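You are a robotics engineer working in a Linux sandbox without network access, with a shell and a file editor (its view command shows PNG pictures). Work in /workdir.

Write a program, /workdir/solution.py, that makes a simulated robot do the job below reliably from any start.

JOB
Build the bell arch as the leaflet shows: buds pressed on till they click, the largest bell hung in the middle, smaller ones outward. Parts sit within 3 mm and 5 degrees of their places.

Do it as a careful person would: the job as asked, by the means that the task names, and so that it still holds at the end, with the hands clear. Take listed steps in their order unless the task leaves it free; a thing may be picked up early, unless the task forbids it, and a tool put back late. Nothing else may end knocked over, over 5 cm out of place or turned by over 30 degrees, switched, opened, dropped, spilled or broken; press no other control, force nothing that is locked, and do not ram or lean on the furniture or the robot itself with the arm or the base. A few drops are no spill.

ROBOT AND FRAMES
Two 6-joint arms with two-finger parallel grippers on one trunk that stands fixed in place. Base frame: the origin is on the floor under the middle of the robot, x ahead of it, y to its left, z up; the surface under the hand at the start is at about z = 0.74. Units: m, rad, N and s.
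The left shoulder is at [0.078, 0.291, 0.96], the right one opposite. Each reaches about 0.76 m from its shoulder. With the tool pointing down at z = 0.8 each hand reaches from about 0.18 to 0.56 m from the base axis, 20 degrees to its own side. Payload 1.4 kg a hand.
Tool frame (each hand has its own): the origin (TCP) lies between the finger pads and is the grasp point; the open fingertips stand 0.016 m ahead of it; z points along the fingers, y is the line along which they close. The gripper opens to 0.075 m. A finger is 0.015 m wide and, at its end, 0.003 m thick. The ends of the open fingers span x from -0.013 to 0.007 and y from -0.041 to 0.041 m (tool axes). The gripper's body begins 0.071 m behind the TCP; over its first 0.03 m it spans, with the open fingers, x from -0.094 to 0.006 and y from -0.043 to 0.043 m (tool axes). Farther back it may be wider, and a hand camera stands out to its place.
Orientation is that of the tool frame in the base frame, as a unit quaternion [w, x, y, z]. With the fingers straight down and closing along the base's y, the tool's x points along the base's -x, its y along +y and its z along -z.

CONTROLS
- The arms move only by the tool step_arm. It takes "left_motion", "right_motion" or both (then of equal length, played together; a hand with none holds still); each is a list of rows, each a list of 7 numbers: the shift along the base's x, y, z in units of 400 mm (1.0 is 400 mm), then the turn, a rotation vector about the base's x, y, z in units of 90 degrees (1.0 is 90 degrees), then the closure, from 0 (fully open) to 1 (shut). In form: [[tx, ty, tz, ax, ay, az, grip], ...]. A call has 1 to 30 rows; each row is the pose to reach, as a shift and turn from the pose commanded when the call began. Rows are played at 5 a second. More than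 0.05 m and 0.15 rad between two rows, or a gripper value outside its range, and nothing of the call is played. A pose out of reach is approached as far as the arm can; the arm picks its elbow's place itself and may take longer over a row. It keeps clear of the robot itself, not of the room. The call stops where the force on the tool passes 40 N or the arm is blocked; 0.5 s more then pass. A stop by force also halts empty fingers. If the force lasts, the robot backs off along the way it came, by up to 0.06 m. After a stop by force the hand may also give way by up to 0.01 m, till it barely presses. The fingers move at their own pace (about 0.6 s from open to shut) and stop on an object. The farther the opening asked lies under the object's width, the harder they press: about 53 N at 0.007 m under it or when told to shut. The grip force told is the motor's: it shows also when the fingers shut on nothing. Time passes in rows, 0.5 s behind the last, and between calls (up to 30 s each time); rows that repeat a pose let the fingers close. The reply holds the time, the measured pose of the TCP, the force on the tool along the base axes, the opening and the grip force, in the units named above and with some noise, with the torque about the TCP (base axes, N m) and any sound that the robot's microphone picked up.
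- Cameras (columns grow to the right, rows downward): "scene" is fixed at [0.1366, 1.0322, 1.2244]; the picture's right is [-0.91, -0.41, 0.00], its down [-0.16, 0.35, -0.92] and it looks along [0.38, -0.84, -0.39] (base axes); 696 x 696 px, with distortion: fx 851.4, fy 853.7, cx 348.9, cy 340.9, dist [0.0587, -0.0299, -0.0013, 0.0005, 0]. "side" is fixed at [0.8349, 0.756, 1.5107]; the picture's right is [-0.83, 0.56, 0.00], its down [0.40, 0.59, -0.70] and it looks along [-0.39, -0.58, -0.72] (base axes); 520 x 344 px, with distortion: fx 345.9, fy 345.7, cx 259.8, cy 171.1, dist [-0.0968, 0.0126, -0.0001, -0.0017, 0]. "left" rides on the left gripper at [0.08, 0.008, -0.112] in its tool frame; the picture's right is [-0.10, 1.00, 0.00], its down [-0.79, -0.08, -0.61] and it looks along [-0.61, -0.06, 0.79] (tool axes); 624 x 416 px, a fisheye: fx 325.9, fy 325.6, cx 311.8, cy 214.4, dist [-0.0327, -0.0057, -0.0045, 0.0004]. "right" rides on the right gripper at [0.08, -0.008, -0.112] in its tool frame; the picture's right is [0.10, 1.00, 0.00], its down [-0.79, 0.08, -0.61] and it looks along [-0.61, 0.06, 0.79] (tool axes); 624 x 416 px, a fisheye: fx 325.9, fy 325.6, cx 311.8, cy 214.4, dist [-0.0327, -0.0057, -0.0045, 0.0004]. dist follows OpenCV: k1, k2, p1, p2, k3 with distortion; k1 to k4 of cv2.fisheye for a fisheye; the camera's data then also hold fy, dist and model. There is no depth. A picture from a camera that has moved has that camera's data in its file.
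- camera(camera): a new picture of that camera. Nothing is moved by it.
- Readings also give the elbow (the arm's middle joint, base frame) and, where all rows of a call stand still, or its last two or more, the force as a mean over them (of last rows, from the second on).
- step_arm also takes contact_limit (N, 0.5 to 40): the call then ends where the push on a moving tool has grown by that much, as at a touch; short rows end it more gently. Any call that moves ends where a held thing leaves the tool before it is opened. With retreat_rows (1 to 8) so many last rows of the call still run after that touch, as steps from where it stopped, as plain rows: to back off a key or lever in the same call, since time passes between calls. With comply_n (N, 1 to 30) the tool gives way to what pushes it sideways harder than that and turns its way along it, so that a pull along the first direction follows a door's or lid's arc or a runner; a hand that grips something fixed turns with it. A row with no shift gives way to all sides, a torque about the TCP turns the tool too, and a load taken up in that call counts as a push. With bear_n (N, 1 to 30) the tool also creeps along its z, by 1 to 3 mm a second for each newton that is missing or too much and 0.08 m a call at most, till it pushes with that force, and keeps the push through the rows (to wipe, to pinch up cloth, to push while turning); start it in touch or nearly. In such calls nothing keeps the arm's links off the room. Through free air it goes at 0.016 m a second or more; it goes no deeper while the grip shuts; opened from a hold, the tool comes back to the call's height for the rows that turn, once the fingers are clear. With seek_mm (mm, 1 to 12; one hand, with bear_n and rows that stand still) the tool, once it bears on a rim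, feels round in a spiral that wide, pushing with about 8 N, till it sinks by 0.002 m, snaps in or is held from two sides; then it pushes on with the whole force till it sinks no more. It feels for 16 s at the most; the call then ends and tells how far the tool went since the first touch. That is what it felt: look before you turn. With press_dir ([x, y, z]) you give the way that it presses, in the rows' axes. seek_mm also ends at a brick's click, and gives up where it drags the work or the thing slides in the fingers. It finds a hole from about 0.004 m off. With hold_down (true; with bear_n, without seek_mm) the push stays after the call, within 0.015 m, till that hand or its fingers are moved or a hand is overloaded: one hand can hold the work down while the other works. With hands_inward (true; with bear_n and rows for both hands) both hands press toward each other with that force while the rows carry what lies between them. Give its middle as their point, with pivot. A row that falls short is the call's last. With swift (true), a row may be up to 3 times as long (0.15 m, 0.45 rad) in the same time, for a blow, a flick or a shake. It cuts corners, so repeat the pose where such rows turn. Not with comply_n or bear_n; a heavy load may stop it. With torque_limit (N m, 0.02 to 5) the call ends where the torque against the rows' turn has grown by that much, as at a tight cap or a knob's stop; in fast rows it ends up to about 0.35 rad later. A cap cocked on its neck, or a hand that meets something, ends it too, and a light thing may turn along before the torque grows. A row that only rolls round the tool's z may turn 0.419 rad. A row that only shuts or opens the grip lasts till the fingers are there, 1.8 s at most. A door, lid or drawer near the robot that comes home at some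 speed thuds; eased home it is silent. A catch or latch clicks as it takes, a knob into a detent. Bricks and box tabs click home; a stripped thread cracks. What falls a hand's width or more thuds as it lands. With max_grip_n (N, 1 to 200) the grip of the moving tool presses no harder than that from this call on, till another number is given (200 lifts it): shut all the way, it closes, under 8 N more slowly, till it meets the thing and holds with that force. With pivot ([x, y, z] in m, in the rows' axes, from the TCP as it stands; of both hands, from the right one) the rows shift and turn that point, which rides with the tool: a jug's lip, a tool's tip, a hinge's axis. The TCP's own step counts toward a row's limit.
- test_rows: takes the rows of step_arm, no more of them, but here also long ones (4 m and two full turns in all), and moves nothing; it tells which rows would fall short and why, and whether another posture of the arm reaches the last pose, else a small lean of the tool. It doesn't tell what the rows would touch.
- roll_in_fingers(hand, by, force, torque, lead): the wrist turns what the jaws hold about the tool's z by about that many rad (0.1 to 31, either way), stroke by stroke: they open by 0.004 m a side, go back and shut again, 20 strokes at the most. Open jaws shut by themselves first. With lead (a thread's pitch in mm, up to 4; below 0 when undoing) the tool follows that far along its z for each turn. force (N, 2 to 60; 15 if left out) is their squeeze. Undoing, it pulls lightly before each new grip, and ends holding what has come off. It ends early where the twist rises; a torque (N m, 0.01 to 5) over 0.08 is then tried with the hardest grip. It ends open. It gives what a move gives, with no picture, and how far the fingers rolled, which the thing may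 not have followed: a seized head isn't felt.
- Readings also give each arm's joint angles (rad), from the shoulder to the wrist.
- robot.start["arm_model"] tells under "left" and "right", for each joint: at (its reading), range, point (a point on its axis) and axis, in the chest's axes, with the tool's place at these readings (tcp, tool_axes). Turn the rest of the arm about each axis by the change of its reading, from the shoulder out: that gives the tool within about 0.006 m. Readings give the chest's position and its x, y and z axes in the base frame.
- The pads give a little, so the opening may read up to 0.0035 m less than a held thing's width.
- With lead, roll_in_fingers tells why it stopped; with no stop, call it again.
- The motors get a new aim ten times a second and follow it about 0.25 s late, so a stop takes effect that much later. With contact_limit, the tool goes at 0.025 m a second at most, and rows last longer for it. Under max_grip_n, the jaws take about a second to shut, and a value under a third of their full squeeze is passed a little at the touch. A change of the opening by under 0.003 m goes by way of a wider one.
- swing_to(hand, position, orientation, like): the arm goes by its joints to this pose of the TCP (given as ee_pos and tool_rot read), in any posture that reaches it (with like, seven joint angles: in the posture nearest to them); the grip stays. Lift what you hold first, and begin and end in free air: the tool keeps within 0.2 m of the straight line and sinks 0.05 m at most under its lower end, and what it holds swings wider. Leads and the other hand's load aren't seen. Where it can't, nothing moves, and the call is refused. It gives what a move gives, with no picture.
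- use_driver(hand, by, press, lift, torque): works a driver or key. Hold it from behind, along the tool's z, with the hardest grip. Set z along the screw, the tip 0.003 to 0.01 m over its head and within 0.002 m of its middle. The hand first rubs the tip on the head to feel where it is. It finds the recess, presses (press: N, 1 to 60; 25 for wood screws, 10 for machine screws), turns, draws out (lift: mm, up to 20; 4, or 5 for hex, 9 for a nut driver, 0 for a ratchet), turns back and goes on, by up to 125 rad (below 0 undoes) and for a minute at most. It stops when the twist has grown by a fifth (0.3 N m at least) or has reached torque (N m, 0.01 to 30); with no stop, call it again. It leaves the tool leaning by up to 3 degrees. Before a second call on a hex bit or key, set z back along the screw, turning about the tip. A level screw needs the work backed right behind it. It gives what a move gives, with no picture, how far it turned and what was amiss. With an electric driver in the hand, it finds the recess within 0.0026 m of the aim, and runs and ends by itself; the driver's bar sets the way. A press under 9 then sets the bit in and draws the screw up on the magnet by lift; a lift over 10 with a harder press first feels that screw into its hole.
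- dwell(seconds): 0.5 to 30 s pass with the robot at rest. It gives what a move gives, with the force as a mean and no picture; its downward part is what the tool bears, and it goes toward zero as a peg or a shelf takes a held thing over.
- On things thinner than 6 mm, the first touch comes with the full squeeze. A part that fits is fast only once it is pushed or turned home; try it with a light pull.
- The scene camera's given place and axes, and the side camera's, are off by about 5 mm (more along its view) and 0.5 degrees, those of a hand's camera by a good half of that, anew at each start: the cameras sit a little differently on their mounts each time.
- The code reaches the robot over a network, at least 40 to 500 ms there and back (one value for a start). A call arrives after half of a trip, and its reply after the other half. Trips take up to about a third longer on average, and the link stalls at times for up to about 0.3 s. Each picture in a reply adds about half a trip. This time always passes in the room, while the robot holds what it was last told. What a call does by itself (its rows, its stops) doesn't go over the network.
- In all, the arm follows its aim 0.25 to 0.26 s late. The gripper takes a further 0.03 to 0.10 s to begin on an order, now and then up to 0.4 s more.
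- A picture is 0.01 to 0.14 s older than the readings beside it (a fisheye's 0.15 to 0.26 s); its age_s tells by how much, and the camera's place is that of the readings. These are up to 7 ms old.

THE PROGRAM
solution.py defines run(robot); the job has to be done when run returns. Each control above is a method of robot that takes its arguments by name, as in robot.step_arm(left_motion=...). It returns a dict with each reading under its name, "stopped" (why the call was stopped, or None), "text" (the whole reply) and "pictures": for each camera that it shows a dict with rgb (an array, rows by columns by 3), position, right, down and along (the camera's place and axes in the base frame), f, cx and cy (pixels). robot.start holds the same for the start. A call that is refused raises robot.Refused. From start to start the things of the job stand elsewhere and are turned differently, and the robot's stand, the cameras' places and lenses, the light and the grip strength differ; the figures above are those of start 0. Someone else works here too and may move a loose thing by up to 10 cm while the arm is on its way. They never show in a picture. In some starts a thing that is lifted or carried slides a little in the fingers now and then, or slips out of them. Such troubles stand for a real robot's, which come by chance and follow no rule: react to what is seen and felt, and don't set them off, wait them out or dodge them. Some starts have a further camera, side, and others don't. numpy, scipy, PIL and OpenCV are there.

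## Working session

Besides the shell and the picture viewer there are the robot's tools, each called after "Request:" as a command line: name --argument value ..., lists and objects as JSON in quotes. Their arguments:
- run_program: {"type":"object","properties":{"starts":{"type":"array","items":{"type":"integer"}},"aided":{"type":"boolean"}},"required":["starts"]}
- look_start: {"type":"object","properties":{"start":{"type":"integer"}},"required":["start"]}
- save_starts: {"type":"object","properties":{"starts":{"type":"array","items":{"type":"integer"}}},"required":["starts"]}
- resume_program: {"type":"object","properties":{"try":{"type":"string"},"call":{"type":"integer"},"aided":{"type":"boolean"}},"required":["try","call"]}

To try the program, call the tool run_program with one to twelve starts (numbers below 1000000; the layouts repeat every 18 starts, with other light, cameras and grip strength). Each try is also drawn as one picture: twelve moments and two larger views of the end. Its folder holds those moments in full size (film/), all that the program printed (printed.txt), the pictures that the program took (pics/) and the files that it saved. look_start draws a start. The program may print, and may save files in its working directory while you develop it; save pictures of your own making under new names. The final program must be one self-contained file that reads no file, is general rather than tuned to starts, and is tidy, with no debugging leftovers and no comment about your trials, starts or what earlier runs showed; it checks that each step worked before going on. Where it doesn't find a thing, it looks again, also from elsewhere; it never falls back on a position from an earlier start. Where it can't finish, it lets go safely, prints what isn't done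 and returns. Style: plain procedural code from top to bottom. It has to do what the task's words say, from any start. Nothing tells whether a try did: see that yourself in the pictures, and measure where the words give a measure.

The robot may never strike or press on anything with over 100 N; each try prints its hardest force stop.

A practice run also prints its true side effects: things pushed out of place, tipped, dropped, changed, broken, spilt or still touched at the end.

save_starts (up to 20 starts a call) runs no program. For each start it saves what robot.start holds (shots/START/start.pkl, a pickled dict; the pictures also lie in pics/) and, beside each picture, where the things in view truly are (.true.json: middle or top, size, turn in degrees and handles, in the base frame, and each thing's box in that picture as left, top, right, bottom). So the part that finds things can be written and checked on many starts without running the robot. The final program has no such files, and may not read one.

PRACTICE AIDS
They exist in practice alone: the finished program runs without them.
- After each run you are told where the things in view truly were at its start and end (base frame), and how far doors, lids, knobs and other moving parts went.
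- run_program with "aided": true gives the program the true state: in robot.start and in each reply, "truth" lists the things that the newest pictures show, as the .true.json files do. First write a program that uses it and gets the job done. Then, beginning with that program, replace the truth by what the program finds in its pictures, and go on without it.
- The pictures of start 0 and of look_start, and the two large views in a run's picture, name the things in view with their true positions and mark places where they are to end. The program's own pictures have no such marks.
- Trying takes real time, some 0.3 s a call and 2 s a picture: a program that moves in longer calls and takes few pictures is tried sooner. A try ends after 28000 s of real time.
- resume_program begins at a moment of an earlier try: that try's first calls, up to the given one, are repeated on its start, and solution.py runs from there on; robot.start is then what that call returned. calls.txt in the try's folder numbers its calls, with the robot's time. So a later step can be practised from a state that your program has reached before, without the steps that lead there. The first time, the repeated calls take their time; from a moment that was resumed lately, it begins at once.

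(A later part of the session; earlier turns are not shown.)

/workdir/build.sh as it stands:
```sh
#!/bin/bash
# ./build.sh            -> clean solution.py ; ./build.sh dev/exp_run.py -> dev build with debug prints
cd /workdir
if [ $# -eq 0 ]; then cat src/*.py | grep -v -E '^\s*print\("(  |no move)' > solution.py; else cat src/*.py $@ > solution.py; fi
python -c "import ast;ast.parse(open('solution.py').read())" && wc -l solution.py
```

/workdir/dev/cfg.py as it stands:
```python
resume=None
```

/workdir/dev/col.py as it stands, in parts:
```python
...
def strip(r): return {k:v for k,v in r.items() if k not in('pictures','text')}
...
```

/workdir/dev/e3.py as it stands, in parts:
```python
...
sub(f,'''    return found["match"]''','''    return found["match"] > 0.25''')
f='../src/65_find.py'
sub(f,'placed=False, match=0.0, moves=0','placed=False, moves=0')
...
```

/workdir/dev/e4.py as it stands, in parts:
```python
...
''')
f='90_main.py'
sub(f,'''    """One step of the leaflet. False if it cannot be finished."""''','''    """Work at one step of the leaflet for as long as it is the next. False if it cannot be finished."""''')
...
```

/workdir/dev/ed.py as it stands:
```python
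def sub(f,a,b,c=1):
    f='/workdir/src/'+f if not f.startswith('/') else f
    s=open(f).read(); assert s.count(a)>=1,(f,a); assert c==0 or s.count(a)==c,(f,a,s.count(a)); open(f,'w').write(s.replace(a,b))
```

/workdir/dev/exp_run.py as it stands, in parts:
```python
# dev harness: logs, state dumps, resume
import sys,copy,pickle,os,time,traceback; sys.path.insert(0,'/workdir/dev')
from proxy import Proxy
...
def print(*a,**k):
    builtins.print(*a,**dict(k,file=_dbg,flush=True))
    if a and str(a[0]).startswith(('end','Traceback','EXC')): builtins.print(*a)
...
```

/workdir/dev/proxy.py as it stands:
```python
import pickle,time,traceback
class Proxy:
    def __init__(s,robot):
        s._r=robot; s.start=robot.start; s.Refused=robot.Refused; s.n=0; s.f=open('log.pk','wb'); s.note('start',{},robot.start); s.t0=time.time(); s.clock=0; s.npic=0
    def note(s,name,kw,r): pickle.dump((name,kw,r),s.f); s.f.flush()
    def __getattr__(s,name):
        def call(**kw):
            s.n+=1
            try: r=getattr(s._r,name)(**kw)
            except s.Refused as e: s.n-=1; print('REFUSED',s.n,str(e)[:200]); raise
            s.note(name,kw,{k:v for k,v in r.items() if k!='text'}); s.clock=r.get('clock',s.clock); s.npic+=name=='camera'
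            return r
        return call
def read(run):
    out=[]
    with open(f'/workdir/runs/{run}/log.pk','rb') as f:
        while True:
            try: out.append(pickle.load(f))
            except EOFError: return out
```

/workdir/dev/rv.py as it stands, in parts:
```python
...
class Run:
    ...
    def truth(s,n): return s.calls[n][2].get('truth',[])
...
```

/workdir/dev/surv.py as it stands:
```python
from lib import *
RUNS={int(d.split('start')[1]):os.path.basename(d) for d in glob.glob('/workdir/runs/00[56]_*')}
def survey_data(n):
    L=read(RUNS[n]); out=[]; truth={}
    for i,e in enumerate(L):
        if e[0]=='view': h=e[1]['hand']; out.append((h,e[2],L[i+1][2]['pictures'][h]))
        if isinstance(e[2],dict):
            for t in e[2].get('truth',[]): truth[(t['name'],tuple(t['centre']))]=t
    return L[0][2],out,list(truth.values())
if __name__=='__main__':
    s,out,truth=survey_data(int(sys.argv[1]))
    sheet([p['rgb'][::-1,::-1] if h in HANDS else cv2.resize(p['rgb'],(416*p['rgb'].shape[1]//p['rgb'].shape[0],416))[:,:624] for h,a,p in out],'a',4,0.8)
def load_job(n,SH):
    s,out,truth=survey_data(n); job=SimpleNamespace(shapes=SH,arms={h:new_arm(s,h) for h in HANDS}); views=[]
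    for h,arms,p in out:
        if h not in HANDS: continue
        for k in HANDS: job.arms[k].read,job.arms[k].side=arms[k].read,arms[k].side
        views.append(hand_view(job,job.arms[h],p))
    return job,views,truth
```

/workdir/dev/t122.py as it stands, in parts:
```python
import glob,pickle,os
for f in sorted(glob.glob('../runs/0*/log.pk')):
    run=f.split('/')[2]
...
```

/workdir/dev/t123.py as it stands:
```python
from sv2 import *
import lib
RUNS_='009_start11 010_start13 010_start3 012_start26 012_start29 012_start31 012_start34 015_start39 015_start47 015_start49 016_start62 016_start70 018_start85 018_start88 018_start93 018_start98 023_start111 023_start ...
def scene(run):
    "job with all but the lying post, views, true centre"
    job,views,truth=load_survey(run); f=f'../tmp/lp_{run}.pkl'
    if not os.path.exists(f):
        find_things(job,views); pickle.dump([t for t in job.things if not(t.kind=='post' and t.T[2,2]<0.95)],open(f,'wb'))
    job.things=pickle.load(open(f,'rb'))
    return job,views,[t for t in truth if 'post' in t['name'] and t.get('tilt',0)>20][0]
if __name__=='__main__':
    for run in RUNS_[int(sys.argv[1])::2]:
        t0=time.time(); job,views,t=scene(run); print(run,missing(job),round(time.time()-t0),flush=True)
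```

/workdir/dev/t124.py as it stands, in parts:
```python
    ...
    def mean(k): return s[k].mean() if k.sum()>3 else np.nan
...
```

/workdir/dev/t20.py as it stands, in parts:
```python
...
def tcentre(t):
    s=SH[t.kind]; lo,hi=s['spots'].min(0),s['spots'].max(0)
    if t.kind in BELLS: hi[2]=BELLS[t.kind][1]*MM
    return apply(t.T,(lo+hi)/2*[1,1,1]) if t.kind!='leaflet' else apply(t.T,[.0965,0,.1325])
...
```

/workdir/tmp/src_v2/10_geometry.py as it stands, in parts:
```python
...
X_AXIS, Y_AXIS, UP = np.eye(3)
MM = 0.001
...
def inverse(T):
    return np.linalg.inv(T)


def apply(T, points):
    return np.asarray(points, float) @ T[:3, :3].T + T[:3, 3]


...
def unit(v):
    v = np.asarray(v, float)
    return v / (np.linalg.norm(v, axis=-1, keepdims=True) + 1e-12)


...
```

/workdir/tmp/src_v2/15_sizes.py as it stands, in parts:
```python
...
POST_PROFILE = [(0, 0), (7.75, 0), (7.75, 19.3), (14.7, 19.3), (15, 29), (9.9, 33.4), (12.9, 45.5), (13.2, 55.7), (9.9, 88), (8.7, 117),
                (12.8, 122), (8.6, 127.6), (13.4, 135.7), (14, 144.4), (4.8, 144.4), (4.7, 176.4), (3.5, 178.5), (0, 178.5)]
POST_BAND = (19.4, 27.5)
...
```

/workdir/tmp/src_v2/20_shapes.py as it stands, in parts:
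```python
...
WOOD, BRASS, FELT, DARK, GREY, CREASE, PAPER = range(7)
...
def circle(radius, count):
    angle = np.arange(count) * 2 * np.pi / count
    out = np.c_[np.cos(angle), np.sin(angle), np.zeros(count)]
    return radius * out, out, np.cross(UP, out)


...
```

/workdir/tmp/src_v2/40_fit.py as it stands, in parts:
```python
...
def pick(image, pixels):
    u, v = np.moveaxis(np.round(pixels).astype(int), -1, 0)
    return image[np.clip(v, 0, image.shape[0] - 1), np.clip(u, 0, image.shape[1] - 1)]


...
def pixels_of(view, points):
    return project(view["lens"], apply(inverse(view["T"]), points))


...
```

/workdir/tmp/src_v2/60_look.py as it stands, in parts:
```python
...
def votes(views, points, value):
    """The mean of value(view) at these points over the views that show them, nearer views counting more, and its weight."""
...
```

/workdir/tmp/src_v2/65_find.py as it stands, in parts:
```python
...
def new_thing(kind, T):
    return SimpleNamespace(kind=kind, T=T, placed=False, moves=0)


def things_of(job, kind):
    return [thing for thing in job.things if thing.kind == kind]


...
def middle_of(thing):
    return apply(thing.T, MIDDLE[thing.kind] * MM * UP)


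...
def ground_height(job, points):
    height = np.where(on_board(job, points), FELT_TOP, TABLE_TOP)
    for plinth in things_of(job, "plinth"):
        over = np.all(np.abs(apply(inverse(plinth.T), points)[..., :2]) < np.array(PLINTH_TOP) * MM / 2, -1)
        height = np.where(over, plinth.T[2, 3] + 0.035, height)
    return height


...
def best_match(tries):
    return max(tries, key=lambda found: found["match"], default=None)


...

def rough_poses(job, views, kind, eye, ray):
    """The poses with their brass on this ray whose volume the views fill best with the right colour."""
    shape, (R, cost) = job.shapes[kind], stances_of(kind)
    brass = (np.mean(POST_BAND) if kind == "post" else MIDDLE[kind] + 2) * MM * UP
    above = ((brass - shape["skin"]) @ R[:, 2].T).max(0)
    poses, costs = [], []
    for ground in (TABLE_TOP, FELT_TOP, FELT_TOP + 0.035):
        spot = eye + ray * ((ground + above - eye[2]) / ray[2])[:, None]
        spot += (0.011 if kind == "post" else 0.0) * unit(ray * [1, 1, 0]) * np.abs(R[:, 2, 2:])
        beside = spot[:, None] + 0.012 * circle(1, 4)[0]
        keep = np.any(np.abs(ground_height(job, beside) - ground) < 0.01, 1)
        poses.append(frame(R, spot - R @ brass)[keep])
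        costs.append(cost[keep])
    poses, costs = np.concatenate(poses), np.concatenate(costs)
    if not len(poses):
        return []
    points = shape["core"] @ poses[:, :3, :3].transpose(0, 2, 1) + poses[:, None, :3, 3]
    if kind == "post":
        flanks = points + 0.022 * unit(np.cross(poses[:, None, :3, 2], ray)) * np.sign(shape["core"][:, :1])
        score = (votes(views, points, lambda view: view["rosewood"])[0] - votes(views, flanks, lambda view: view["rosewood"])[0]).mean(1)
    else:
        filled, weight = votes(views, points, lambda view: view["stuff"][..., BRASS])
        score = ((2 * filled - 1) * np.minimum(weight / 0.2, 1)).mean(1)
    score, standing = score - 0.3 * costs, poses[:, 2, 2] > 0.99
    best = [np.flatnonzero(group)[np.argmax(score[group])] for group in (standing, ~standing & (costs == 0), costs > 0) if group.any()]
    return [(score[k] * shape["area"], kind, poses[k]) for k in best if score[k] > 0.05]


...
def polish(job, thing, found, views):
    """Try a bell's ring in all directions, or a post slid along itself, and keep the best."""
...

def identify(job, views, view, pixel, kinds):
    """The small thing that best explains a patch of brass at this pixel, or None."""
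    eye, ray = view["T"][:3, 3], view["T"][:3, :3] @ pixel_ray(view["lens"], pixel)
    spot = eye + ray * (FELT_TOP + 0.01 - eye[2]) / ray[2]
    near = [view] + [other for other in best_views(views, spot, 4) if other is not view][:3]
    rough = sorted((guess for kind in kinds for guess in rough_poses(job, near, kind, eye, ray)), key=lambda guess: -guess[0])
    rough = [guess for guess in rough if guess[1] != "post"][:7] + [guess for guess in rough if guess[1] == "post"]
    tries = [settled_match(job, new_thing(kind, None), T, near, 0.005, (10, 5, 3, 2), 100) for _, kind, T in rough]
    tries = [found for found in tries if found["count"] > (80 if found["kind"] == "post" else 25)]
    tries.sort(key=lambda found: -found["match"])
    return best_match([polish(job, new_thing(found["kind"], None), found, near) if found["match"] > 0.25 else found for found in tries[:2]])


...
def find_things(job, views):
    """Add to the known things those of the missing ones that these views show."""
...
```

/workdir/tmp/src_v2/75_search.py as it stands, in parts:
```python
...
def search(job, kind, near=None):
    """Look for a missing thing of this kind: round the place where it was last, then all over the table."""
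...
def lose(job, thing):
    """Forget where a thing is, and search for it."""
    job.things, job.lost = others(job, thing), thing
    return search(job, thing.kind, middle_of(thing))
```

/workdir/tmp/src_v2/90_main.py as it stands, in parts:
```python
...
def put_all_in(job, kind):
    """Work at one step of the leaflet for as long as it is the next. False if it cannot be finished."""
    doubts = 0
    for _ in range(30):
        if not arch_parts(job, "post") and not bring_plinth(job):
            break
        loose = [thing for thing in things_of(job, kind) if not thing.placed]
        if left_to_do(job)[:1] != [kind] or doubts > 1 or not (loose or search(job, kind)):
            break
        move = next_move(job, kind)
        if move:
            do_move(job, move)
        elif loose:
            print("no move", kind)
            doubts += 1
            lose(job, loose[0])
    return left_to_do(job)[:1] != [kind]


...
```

```bash
cd /workdir/dev && cat ed.py && cat > /tmp/e.py <<'E'
import sys; sys.path.insert(0,'/workdir/dev')
from ed import sub
sub('65_find.py','''def rough_poses(job, views, kind, eye, ray):''','''def stands_out(views, points, flank):
    """By how much each row of points is redder and darker than what lies beside it, on the side where that is least."""
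    total, weight = 0.0, 0.3
    for view in views:
        pixels = pixels_of(view, np.array([points, points + flank, points - flank]))
        clear, value = pick(view["clear"], pixels), pick(view["rosewood"], pixels) - np.log(pick(view["rgb"], pixels)[..., 1] + 4)
        total, weight = total + clear[0] * np.where(clear[1:], np.clip(value[0] - value[1:], -1, 1), 0.25), weight + clear[0]
    return (total / weight).mean(2).min(0)


def rough_poses(job, views, kind, eye, ray):''')
sub('65_find.py','''        flanks = points + 0.022 * unit(np.cross(poses[:, None, :3, 2], ray)) * np.sign(shape["core"][:, :1])
        score = (votes(views, points, lambda view: view["rosewood"])[0] - votes(views, flanks, lambda view: view["rosewood"])[0]).mean(1)
''','''        score = stands_out(views, points, 0.022 * unit(np.cross(poses[:, None, :3, 2], ray)))
''')
sub('65_find.py','''def identify(job, views, view, pixel, kinds):''','''def shows_band(views, T):
    """Whether the views show brass where a post at T turns its band toward them. A straight wooden edge has none."""
    ring, out, _ = circle(POST_PROFILE[3][0] * MM, 24)
    ring, shares = apply(T, ring + np.mean(POST_BAND) * MM * UP), []
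    for view in views:
        pixels = pixels_of(view, ring[np.argsort(out @ inverse(T)[:3] .dot(view["T"][:, 3]))[-7:]])
        shares += [pick(view["stuff"][..., BRASS], pixels).mean()] if pick(view["clear"], pixels).mean() > 0.5 else []
    return len(shares) > 0 and np.mean(shares) > 0.35


def identify(job, views, view, pixel, kinds):'''.replace('out @ inverse(T)[:3] .dot(view["T"][:, 3])','out @ (inverse(T) @ view["T"])[:3, 3]'))
sub('65_find.py','''    return best_match([polish(job, new_thing(found["kind"], None), found, near) if found["match"] > 0.25 else found for found in tries[:2]])
''','''    tries = [polish(job, new_thing(found["kind"], None), found, near) if found["match"] > 0.25 else found for found in tries[:2]]
    return best_match([found for found in tries if found["kind"] != "post" or shows_band(near, found["T"])])
''')
sub('90_main.py','doubts > 1','doubts > 2')
E
python /tmp/e.py; cat > t126.py <<'E'
from t123 import *
_id=lib.identify; OUT=[]
def identify(job,views,view,pixel,kinds):
    f=_id(job,views,view,pixel,kinds); OUT.append(f); return f
lib.identify=identify
for run in RUNS_[int(sys.argv[1])::2]:
    job,views,t=scene(run); OUT.clear(); t0=time.time(); find_things(job,views)
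    err=lambda T: np.linalg.norm(tcentre(new_thing('post',T))-t['centre'])*1000
    F=[f for f in OUT if f and f['kind']=='post' and f['match']>0.3]
    print(run[4:],round(time.time()-t0),'taken',[round(err(p.T)) for p in things_of(job,'post')[1:]],'good',sorted(round(f['match']*100) for f in F if err(f['T'])<8),'bad',[(round(f['match']*100),round(err(f['T']))) for f in F if err(f['T'])>=8],'other',[(f['kind'],round(f['match']*100)) for f in OUT if f and f['kind']!='post' and f['match']>0.3],flush=True)
E
(timeout 560 python t126.py 0 > ../tmp/o0 2>&1 & timeout 560 python t126.py 1 > ../tmp/o1 2>&1; wait); cat ../tmp/o0 ../tmp/o1
```

```text
def sub(f,a,b,c=1):
    f='/workdir/src/'+f if not f.startswith('/') else f
    s=open(f).read(); assert s.count(a)>=1,(f,a); assert c==0 or s.count(a)==c,(f,a,s.count(a)); open(f,'w').write(s.replace(a,b))
start11 13 taken [2] good [39, 39, 39, 39, 39, 41, 41] bad [] other []
start3 6 taken [3] good [42, 43, 44, 44] bad [] other []
start29 6 taken [2] good [39, 39, 39, 39, 40, 41, 41] bad [] other []
start34 4 taken [2] good [44, 44] bad [] other []
start47 9 taken [2] good [32, 32, 32, 35, 36] bad [] other [('bud', 33)]
start62 3 taken [] good [] bad [] other []
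start85 5 taken [2] good [48, 49, 49, 49] bad [] other []
start93 4 taken [1] good [40] bad [] other []
start111 4 taken [2] good [41] bad [] other []
start137 7 taken [3] good [43, 44, 44, 44, 44, 45, 45] bad [] other [('bud', 30)]
start188 8 taken [] good [] bad [] other []
start13 2 taken [3] good [53] bad [] other []
start26 8 taken [3] good [39, 40, 40, 41, 42, 42] bad [] other []
start31 2 taken [2] good [55] bad [] other []
start39 5 taken [0] good [41, 41, 41, 41, 41] bad [] other []
start49 2 taken [3] good [50] bad [] other []
start70 4 taken [2] good [44, 44] bad [] other [('small', 68)]
start88 4 taken [2] good [43, 43] bad [] other []
start98 10 taken [4] good [36, 36] bad [] other []
start116 4 taken [4] good [41, 41] bad [] other []
start139 3 taken [3] good [50] bad [] other []
```

```bash
cd /workdir/dev && cat > t127.py <<'E'
from t123 import *
_rp=lib.rough_poses; _so=lib.stands_out
for run in sys.argv[1:]:
    job,views,t=scene(run)
    err=lambda T: np.linalg.norm(tcentre(new_thing('post',T))-t['centre'])*1000
    def rough_poses(job,views,kind,eye,ray):
        r=_rp(job,views,kind,eye,ray)
        if kind=='post': print([(round(s/SH['post']['area'],2),round(err(T)),T[:3,2].round(2)) for s,_,T in r], 'max',S[-1].max().round(2))
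        return r
    S=[]
    def stands_out(*a): S.append(_so(*a)); return S[-1]
    lib.rough_poses=rough_poses; lib.stands_out=stands_out
    find_things(job,views)
E
python t127.py 025_start188 016_start62 023_start111
```

```text
[(np.float64(0.19), 123, array([-0.26,  0.97,  0.  ])), (np.float64(0.16), 121, array([-0.33,  0.92,  0.21]))] max 0.24
[(np.float64(0.21), 120, array([-0.26,  0.97,  0.  ])), (np.float64(0.12), 119, array([-0.41,  0.89,  0.21]))] max 0.21
[(np.float64(0.34), 397, array([1., 0., 0.])), (np.float64(0.2), 406, array([ 0.96, -0.17,  0.21]))] max 0.34
[(np.float64(0.39), 403, array([1., 0., 0.])), (np.float64(0.21), 468, array([-0.96, -0.17,  0.21]))] max 0.39
[(np.float64(0.38), 481, array([-1.,  0.,  0.])), (np.float64(0.28), 488, array([-0.96, -0.17,  0.21]))] max 0.38
[(np.float64(0.29), 423, array([-1.,  0.,  0.])), (np.float64(0.19), 431, array([-0.96, -0.17,  0.21]))] max 0.29
[(np.float64(0.22), 117, array([-0.26,  0.97,  0.  ])), (np.float64(0.1), 116, array([-0.41,  0.89,  0.21]))] max 0.22
[(np.float64(0.21), 427, array([ 0.09, -1.  ,  0.  ])), (np.float64(0.28), 425, array([ 0.07, -0.76,  0.64]))] max 0.36
[(np.float64(0.24), 136, array([-0.17,  0.98,  0.  ])), (np.float64(0.19), 138, array([-0.25,  0.94,  0.21]))] max 0.27
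[(np.float64(0.3), 131, array([-0.09,  1.  ,  0.  ])), (np.float64(0.2), 134, array([-0.25,  0.94,  0.21]))] max 0.3
[(np.float64(0.21), 415, array([0., 0., 1.])), (np.float64(0.32), 457, array([-0., -1.,  0.])), (np.float64(0.25), 390, array([-0.09,  0.97,  0.21]))] max 0.32
[(np.float64(0.24), 114, array([-0.34,  0.94,  0.  ])), (np.float64(0.16), 137, array([-0.54,  0.2 ,  0.82]))] max 0.24
[(np.float64(0.27), 130, array([-0.09,  1.  ,  0.  ])), (np.float64(0.19), 133, array([-0.25,  0.94,  0.21]))] max 0.27
[(np.float64(0.23), 123, array([-0.26,  0.97,  0.  ])), (np.float64(0.15), 121, array([-0.33,  0.92,  0.21]))] max 0.23
[(np.float64(0.27), 121, array([-0.26,  0.97,  0.  ])), (np.float64(0.17), 172, array([ 0.26,  0.72, -0.64]))] max 0.27
[(np.float64(0.3), 401, array([1., 0., 0.])), (np.float64(0.18), 411, array([ 0.96, -0.17,  0.21]))] max 0.3
[(np.float64(0.31), 132, array([-0.09,  1.  ,  0.  ])), (np.float64(0.18), 136, array([-0.52,  0.24,  0.82]))] max 0.31
[(np.float64(0.24), 137, array([-0.17,  0.98,  0.  ])), (np.float64(0.23), 139, array([-0.25,  0.94,  0.21]))] max 0.31
[(np.float64(0.31), 116, array([-0.09,  1.  ,  0.  ])), (np.float64(0.25), 136, array([-0.25,  0.94,  0.21]))] max 0.32
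[(np.float64(0.19), 115, array([-0.34,  0.94,  0.  ])), (np.float64(0.09), 111, array([-0.64,  0.64,  0.42]))] max 0.19
[(np.float64(0.31), 116, array([0., 1., 0.])), (np.float64(0.23), 124, array([-0.17,  0.96,  0.21]))] max 0.31
[(np.float64(0.36), 10, array([ 0.42, -0.91,  0.  ])), (np.float64(0.23), 123, array([-0.25,  0.94,  0.21]))] max 0.36
[(np.float64(0.29), 126, array([-0.26,  0.97,  0.  ])), (np.float64(0.11), 112, array([ 0.59,  0.49, -0.64]))] max 0.29
[(np.float64(0.37), 122, array([-0.17,  0.98,  0.  ])), (np.float64(0.3), 121, array([-0.33,  0.92,  0.21]))] max 0.38
[(np.float64(0.11), 236, array([ 0.77, -0.64,  0.  ])), (np.float64(0.18), 144, array([ 0.66, -0.38, -0.64]))] max 0.25
[(np.float64(0.06), 331, array([-0.34,  0.94,  0.  ]))] max 0.12
[(np.float64(0.1), 285, array([0.26, 0.97, 0.  ])), (np.float64(0.11), 292, array([0.17, 0.96, 0.21]))] max 0.18
[(np.float64(0.37), 137, array([-0.09,  1.  ,  0.  ])), (np.float64(0.28), 206, array([ 0.38,  0.66, -0.64]))] max 0.37
[(np.float64(0.46), 141, array([-0.09,  1.  ,  0.  ])), (np.float64(0.36), 143, array([-0.25,  0.94,  0.21]))] max 0.46
[(np.float64(0.36), 139, array([-0.09,  1.  ,  0.  ])), (np.float64(0.28), 141, array([-0.17,  0.96,  0.21]))] max 0.36
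[(np.float64(0.38), 113, array([0., 1., 0.])), (np.float64(0.3), 118, array([-0.09,  0.97,  0.21]))] max 0.38
```

```bash
cd /workdir/dev && cat > /tmp/e.py <<'E'
import sys; sys.path.insert(0,'/workdir/dev')
from ed import sub
sub('65_find.py','''        score = stands_out(views, points, 0.022 * unit(np.cross(poses[:, None, :3, 2], ray)))
''','''        score = stands_out(views, points, 0.022 * unit(np.cross(poses[:, None, :3, 2], ray)))
        score -= (points[..., 2] < ground_height(job, points) - 0.002).mean(1)
''')
sub('65_find.py','''    best = [np.flatnonzero(group)[np.argmax(score[group])] for group in (standing, ~standing & (costs == 0), costs > 0) if group.any()]
''','''    groups = [standing, ~standing & (costs == 0), costs > 0]
    if kind == "post":
        groups.append(groups[1] & (poses[:, :3, 2] @ poses[np.argmax(np.where(groups[1], score, -np.inf)), :3, 2] < 0.9))
    best = [np.flatnonzero(group)[np.argmax(score[group])] for group in groups if group.any()]
''')
E
python /tmp/e.py; (timeout 560 python t126.py 0 > ../tmp/o0 2>&1 & timeout 560 python t126.py 1 > ../tmp/o1 2>&1; wait); cat ../tmp/o0 ../tmp/o1
```

```text
start11 17 taken [2] good [39, 39, 39, 39, 39, 41, 41] bad [] other []
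start3 10 taken [3] good [42, 43, 44, 44, 44, 44, 45] bad [] other []
start29 6 taken [2] good [39, 39, 39, 39, 40, 41, 41] bad [] other []
start34 3 taken [2] good [44, 44] bad [] other []
start47 7 taken [2] good [32, 32, 32, 35, 36] bad [] other [('bud', 33)]
start62 10 taken [3] good [39, 41, 44, 44] bad [] other []
start85 8 taken [2] good [48, 49, 49, 49] bad [] other []
start93 10 taken [2] good [38, 39, 39, 40, 40, 40, 40, 41] bad [] other []
start111 9 taken [2] good [41, 41, 41, 41, 42] bad [] other []
start137 8 taken [3] good [43, 44, 44, 44, 44, 45, 45] bad [] other [('bud', 30)]
start188 11 taken [2] good [39, 39, 39, 43, 43] bad [] other []
start13 2 taken [3] good [53] bad [] other []
start26 12 taken [3] good [39, 40, 40, 41, 41, 42, 42] bad [] other []
start31 3 taken [2] good [55] bad [] other []
start39 11 taken [1] good [41, 41, 41, 41, 41, 41, 41, 43] bad [] other []
start49 3 taken [3] good [50] bad [] other []
start70 7 taken [2] good [44, 44] bad [] other [('small', 68)]
start88 7 taken [2] good [43, 43] bad [] other []
start98 15 taken [1] good [36, 36, 37, 37, 38, 38, 39] bad [] other []
start116 9 taken [4] good [39, 39, 40, 40, 40, 41, 41] bad [] other []
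start139 3 taken [3] good [50] bad [] other []
```

```bash
cd /workdir/dev && grep -H "LOSE.*post" ../runs/01[2-8]*/dbg.txt ../runs/02*/dbg.txt | sed 's#../runs/##; s#/dbg.txt:##' > ../tmp/lose.txt; cat > t128.py <<'E'
from rv import *
import re,lib
from t20 import tcentre
for line in open('../tmp/lose.txt').readlines()[int(sys.argv[1])::2]:
    run=line.split()[0]; a,b=map(int,re.search(r'#(\d+)-(\d+)',line).groups())
    R=Run(run); ns=[n for n in R.views if a<n<=b]; out=''
    for last in sorted({ns[min(1,len(ns)-1)],ns[-1]}):
        views=[R.job(n)[2] for n in ns if n<=last][-6:]; job=R.job(last)[0]
        if not hasattr(job,'lost'): job.lost=None
        k=len(job.things); M=[]; _add=lib.add_thing
        def add_thing(job,f): 
            k=len(job.things); _add(job,f); M.extend([round(f['match'],2)]*(len(job.things)-k))
        lib.add_thing=add_thing; find_things(job,views); lib.add_thing=_add
        tr=[t for n in ns for t in R.truth(n) if 'post' in t['name']]
        out+=f" | {last}: "+str([(t.kind,(middle_of(t)*1000).round(),round(min([np.linalg.norm(tcentre(t)-u['centre']) for u in tr]+[9])*1000)) for t in job.things[k:]])+str(M)
    print(line.strip(),out,flush=True)
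E
(timeout 560 python t128.py 0 > ../tmp/o0 2>&1 & timeout 560 python t128.py 1 > ../tmp/o1 2>&1; wait); cat ../tmp/o0 ../tmp/o1
```

```text
012_start31  LOSE #59-64 post [448.  61. 773.] [448. -41. 773.]  | 64: [('post', array([656., 216., 805.]), 7)][0.48]
018_start93  LOSE #104-109 post [304. 331. 813.] [307. 326. 773.]  | 109: [('post', array([306., 326., 773.]), 3)][0.75]
018_start98  LOSE #88-92 post [634. 258. 805.] [538. 200. 754.]  | 92: [('post', array([538., 199., 753.]), 3)][0.41]
022_start110  LOSE #157-161 post [408. 358. 854.] [374. 479. 839.]  | 161: [('post', array([374., 479., 839.]), 2)][0.67]
022_start39  LOSE #391-395 post [407. 223. 855.] [275. 271. 839.]  | 395: [('post', array([275., 271., 839.]), 2)][0.59]
022_start47  LOSE #192-196 post [ 464. -119.  853.] [ 448. -174.  792.]  | 196: [('post', array([ 448., -174.,  792.]), 1)][0.51]
023_start116  LOSE #63-67 post [484. 300. 761.] [482. 299. 765.]  | 67: [('post', array([534., 198., 753.]), 3)][0.5]
025_start188  LOSE #99-117 post [163. -11. 773.] [159. 318. 768.]  | 104: [][] | 117: [('post', array([535., 202., 751.]), 4)][0.38]
012_start31  LOSE #64-69 post [448. -41. 773.] [447. 108. 773.]  | 69: [('post', array([675., 226., 774.]), 37)][0.4]
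018_start98  LOSE #65-85 post [ 164. -111.  770.] [634. 258. 805.]  | 69: [][] | 85: [('post', array([536., 199., 756.]), 1)][0.47]
022_start108  LOSE #159-163 post [494. 364. 855.] [338. 266. 780.]  | 163: [('post', array([338., 266., 780.]), 3)][0.66]
022_start128  LOSE #188-192 post [408. 358. 854.] [377. 481. 837.]  | 192: [('post', array([377., 481., 837.]), 5)][0.65]
022_start47  LOSE #54-68 post [390. 127. 774.] [ 641. -188.  753.]  | 59: [][] | 68: [('post', array([ 641., -188.,  753.]), 3)][0.37]
022_start66  LOSE #216-221 post [553.  35. 855.] [706. 194. 754.]  | 221: [('post', array([703., 193., 755.]), 1)][0.47]
023_start116  LOSE #70-74 post [482. 299. 765.] [533. 200. 755.]  | 74: [('post', array([535., 198., 752.]), 4)][0.5]
025_start188  LOSE #117-133 post [159. 318. 772.] [338. 118. 787.]  | 122: [][] | 133: [('post', array([520., 194., 764.]), 19)][0.39]
```

```bash
cd /workdir; for s in 182 183; do grep -v -E "s (step_arm|camera)$" runs/024_start$s/calls.txt | head; cat runs/024_start$s/printed.txt; done; grep -l "force" runs/020_start119/* | head; ls runs/024_start182/film | head -20
```

```text
runs/020_start119/solution.py
00_0s.png
01_40s.png
02_101s.png
03_129s.png
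04_182s.png
05_252s.png
06_347s.png
07_491s.png
08_680s.png
09_797s.png
10_939s.png
11_1093s.pnggrep: runs/020_start119/film: Is a directory
grep: runs/020_start119/pics: Is a directory
```

View /workdir/runs/024_start183/film.png

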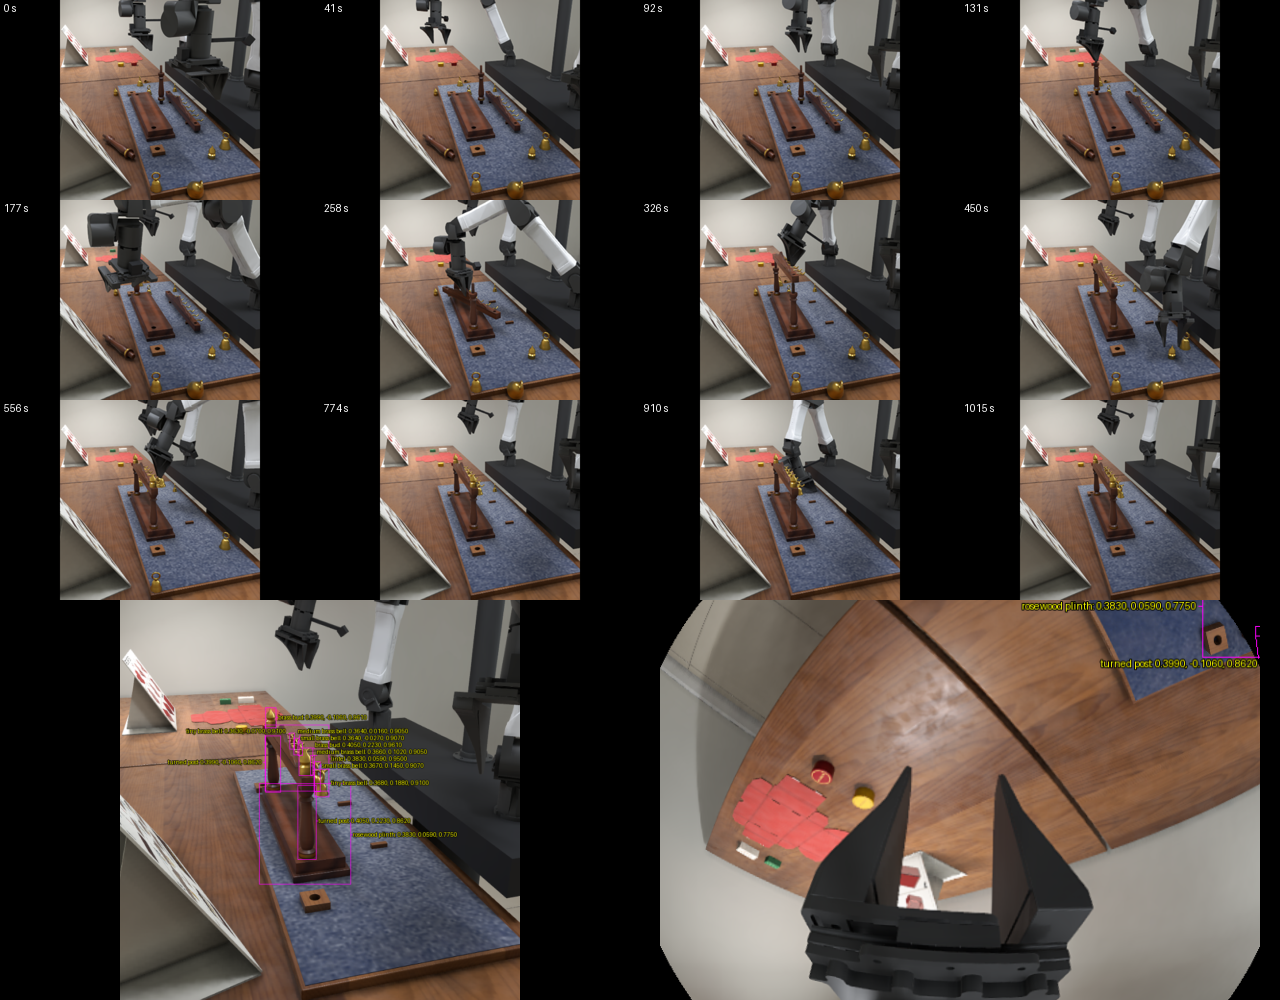

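```bash
cd /workdir && ./build.sh dev/exp_run.py
```

```text
2572 solution.py
```

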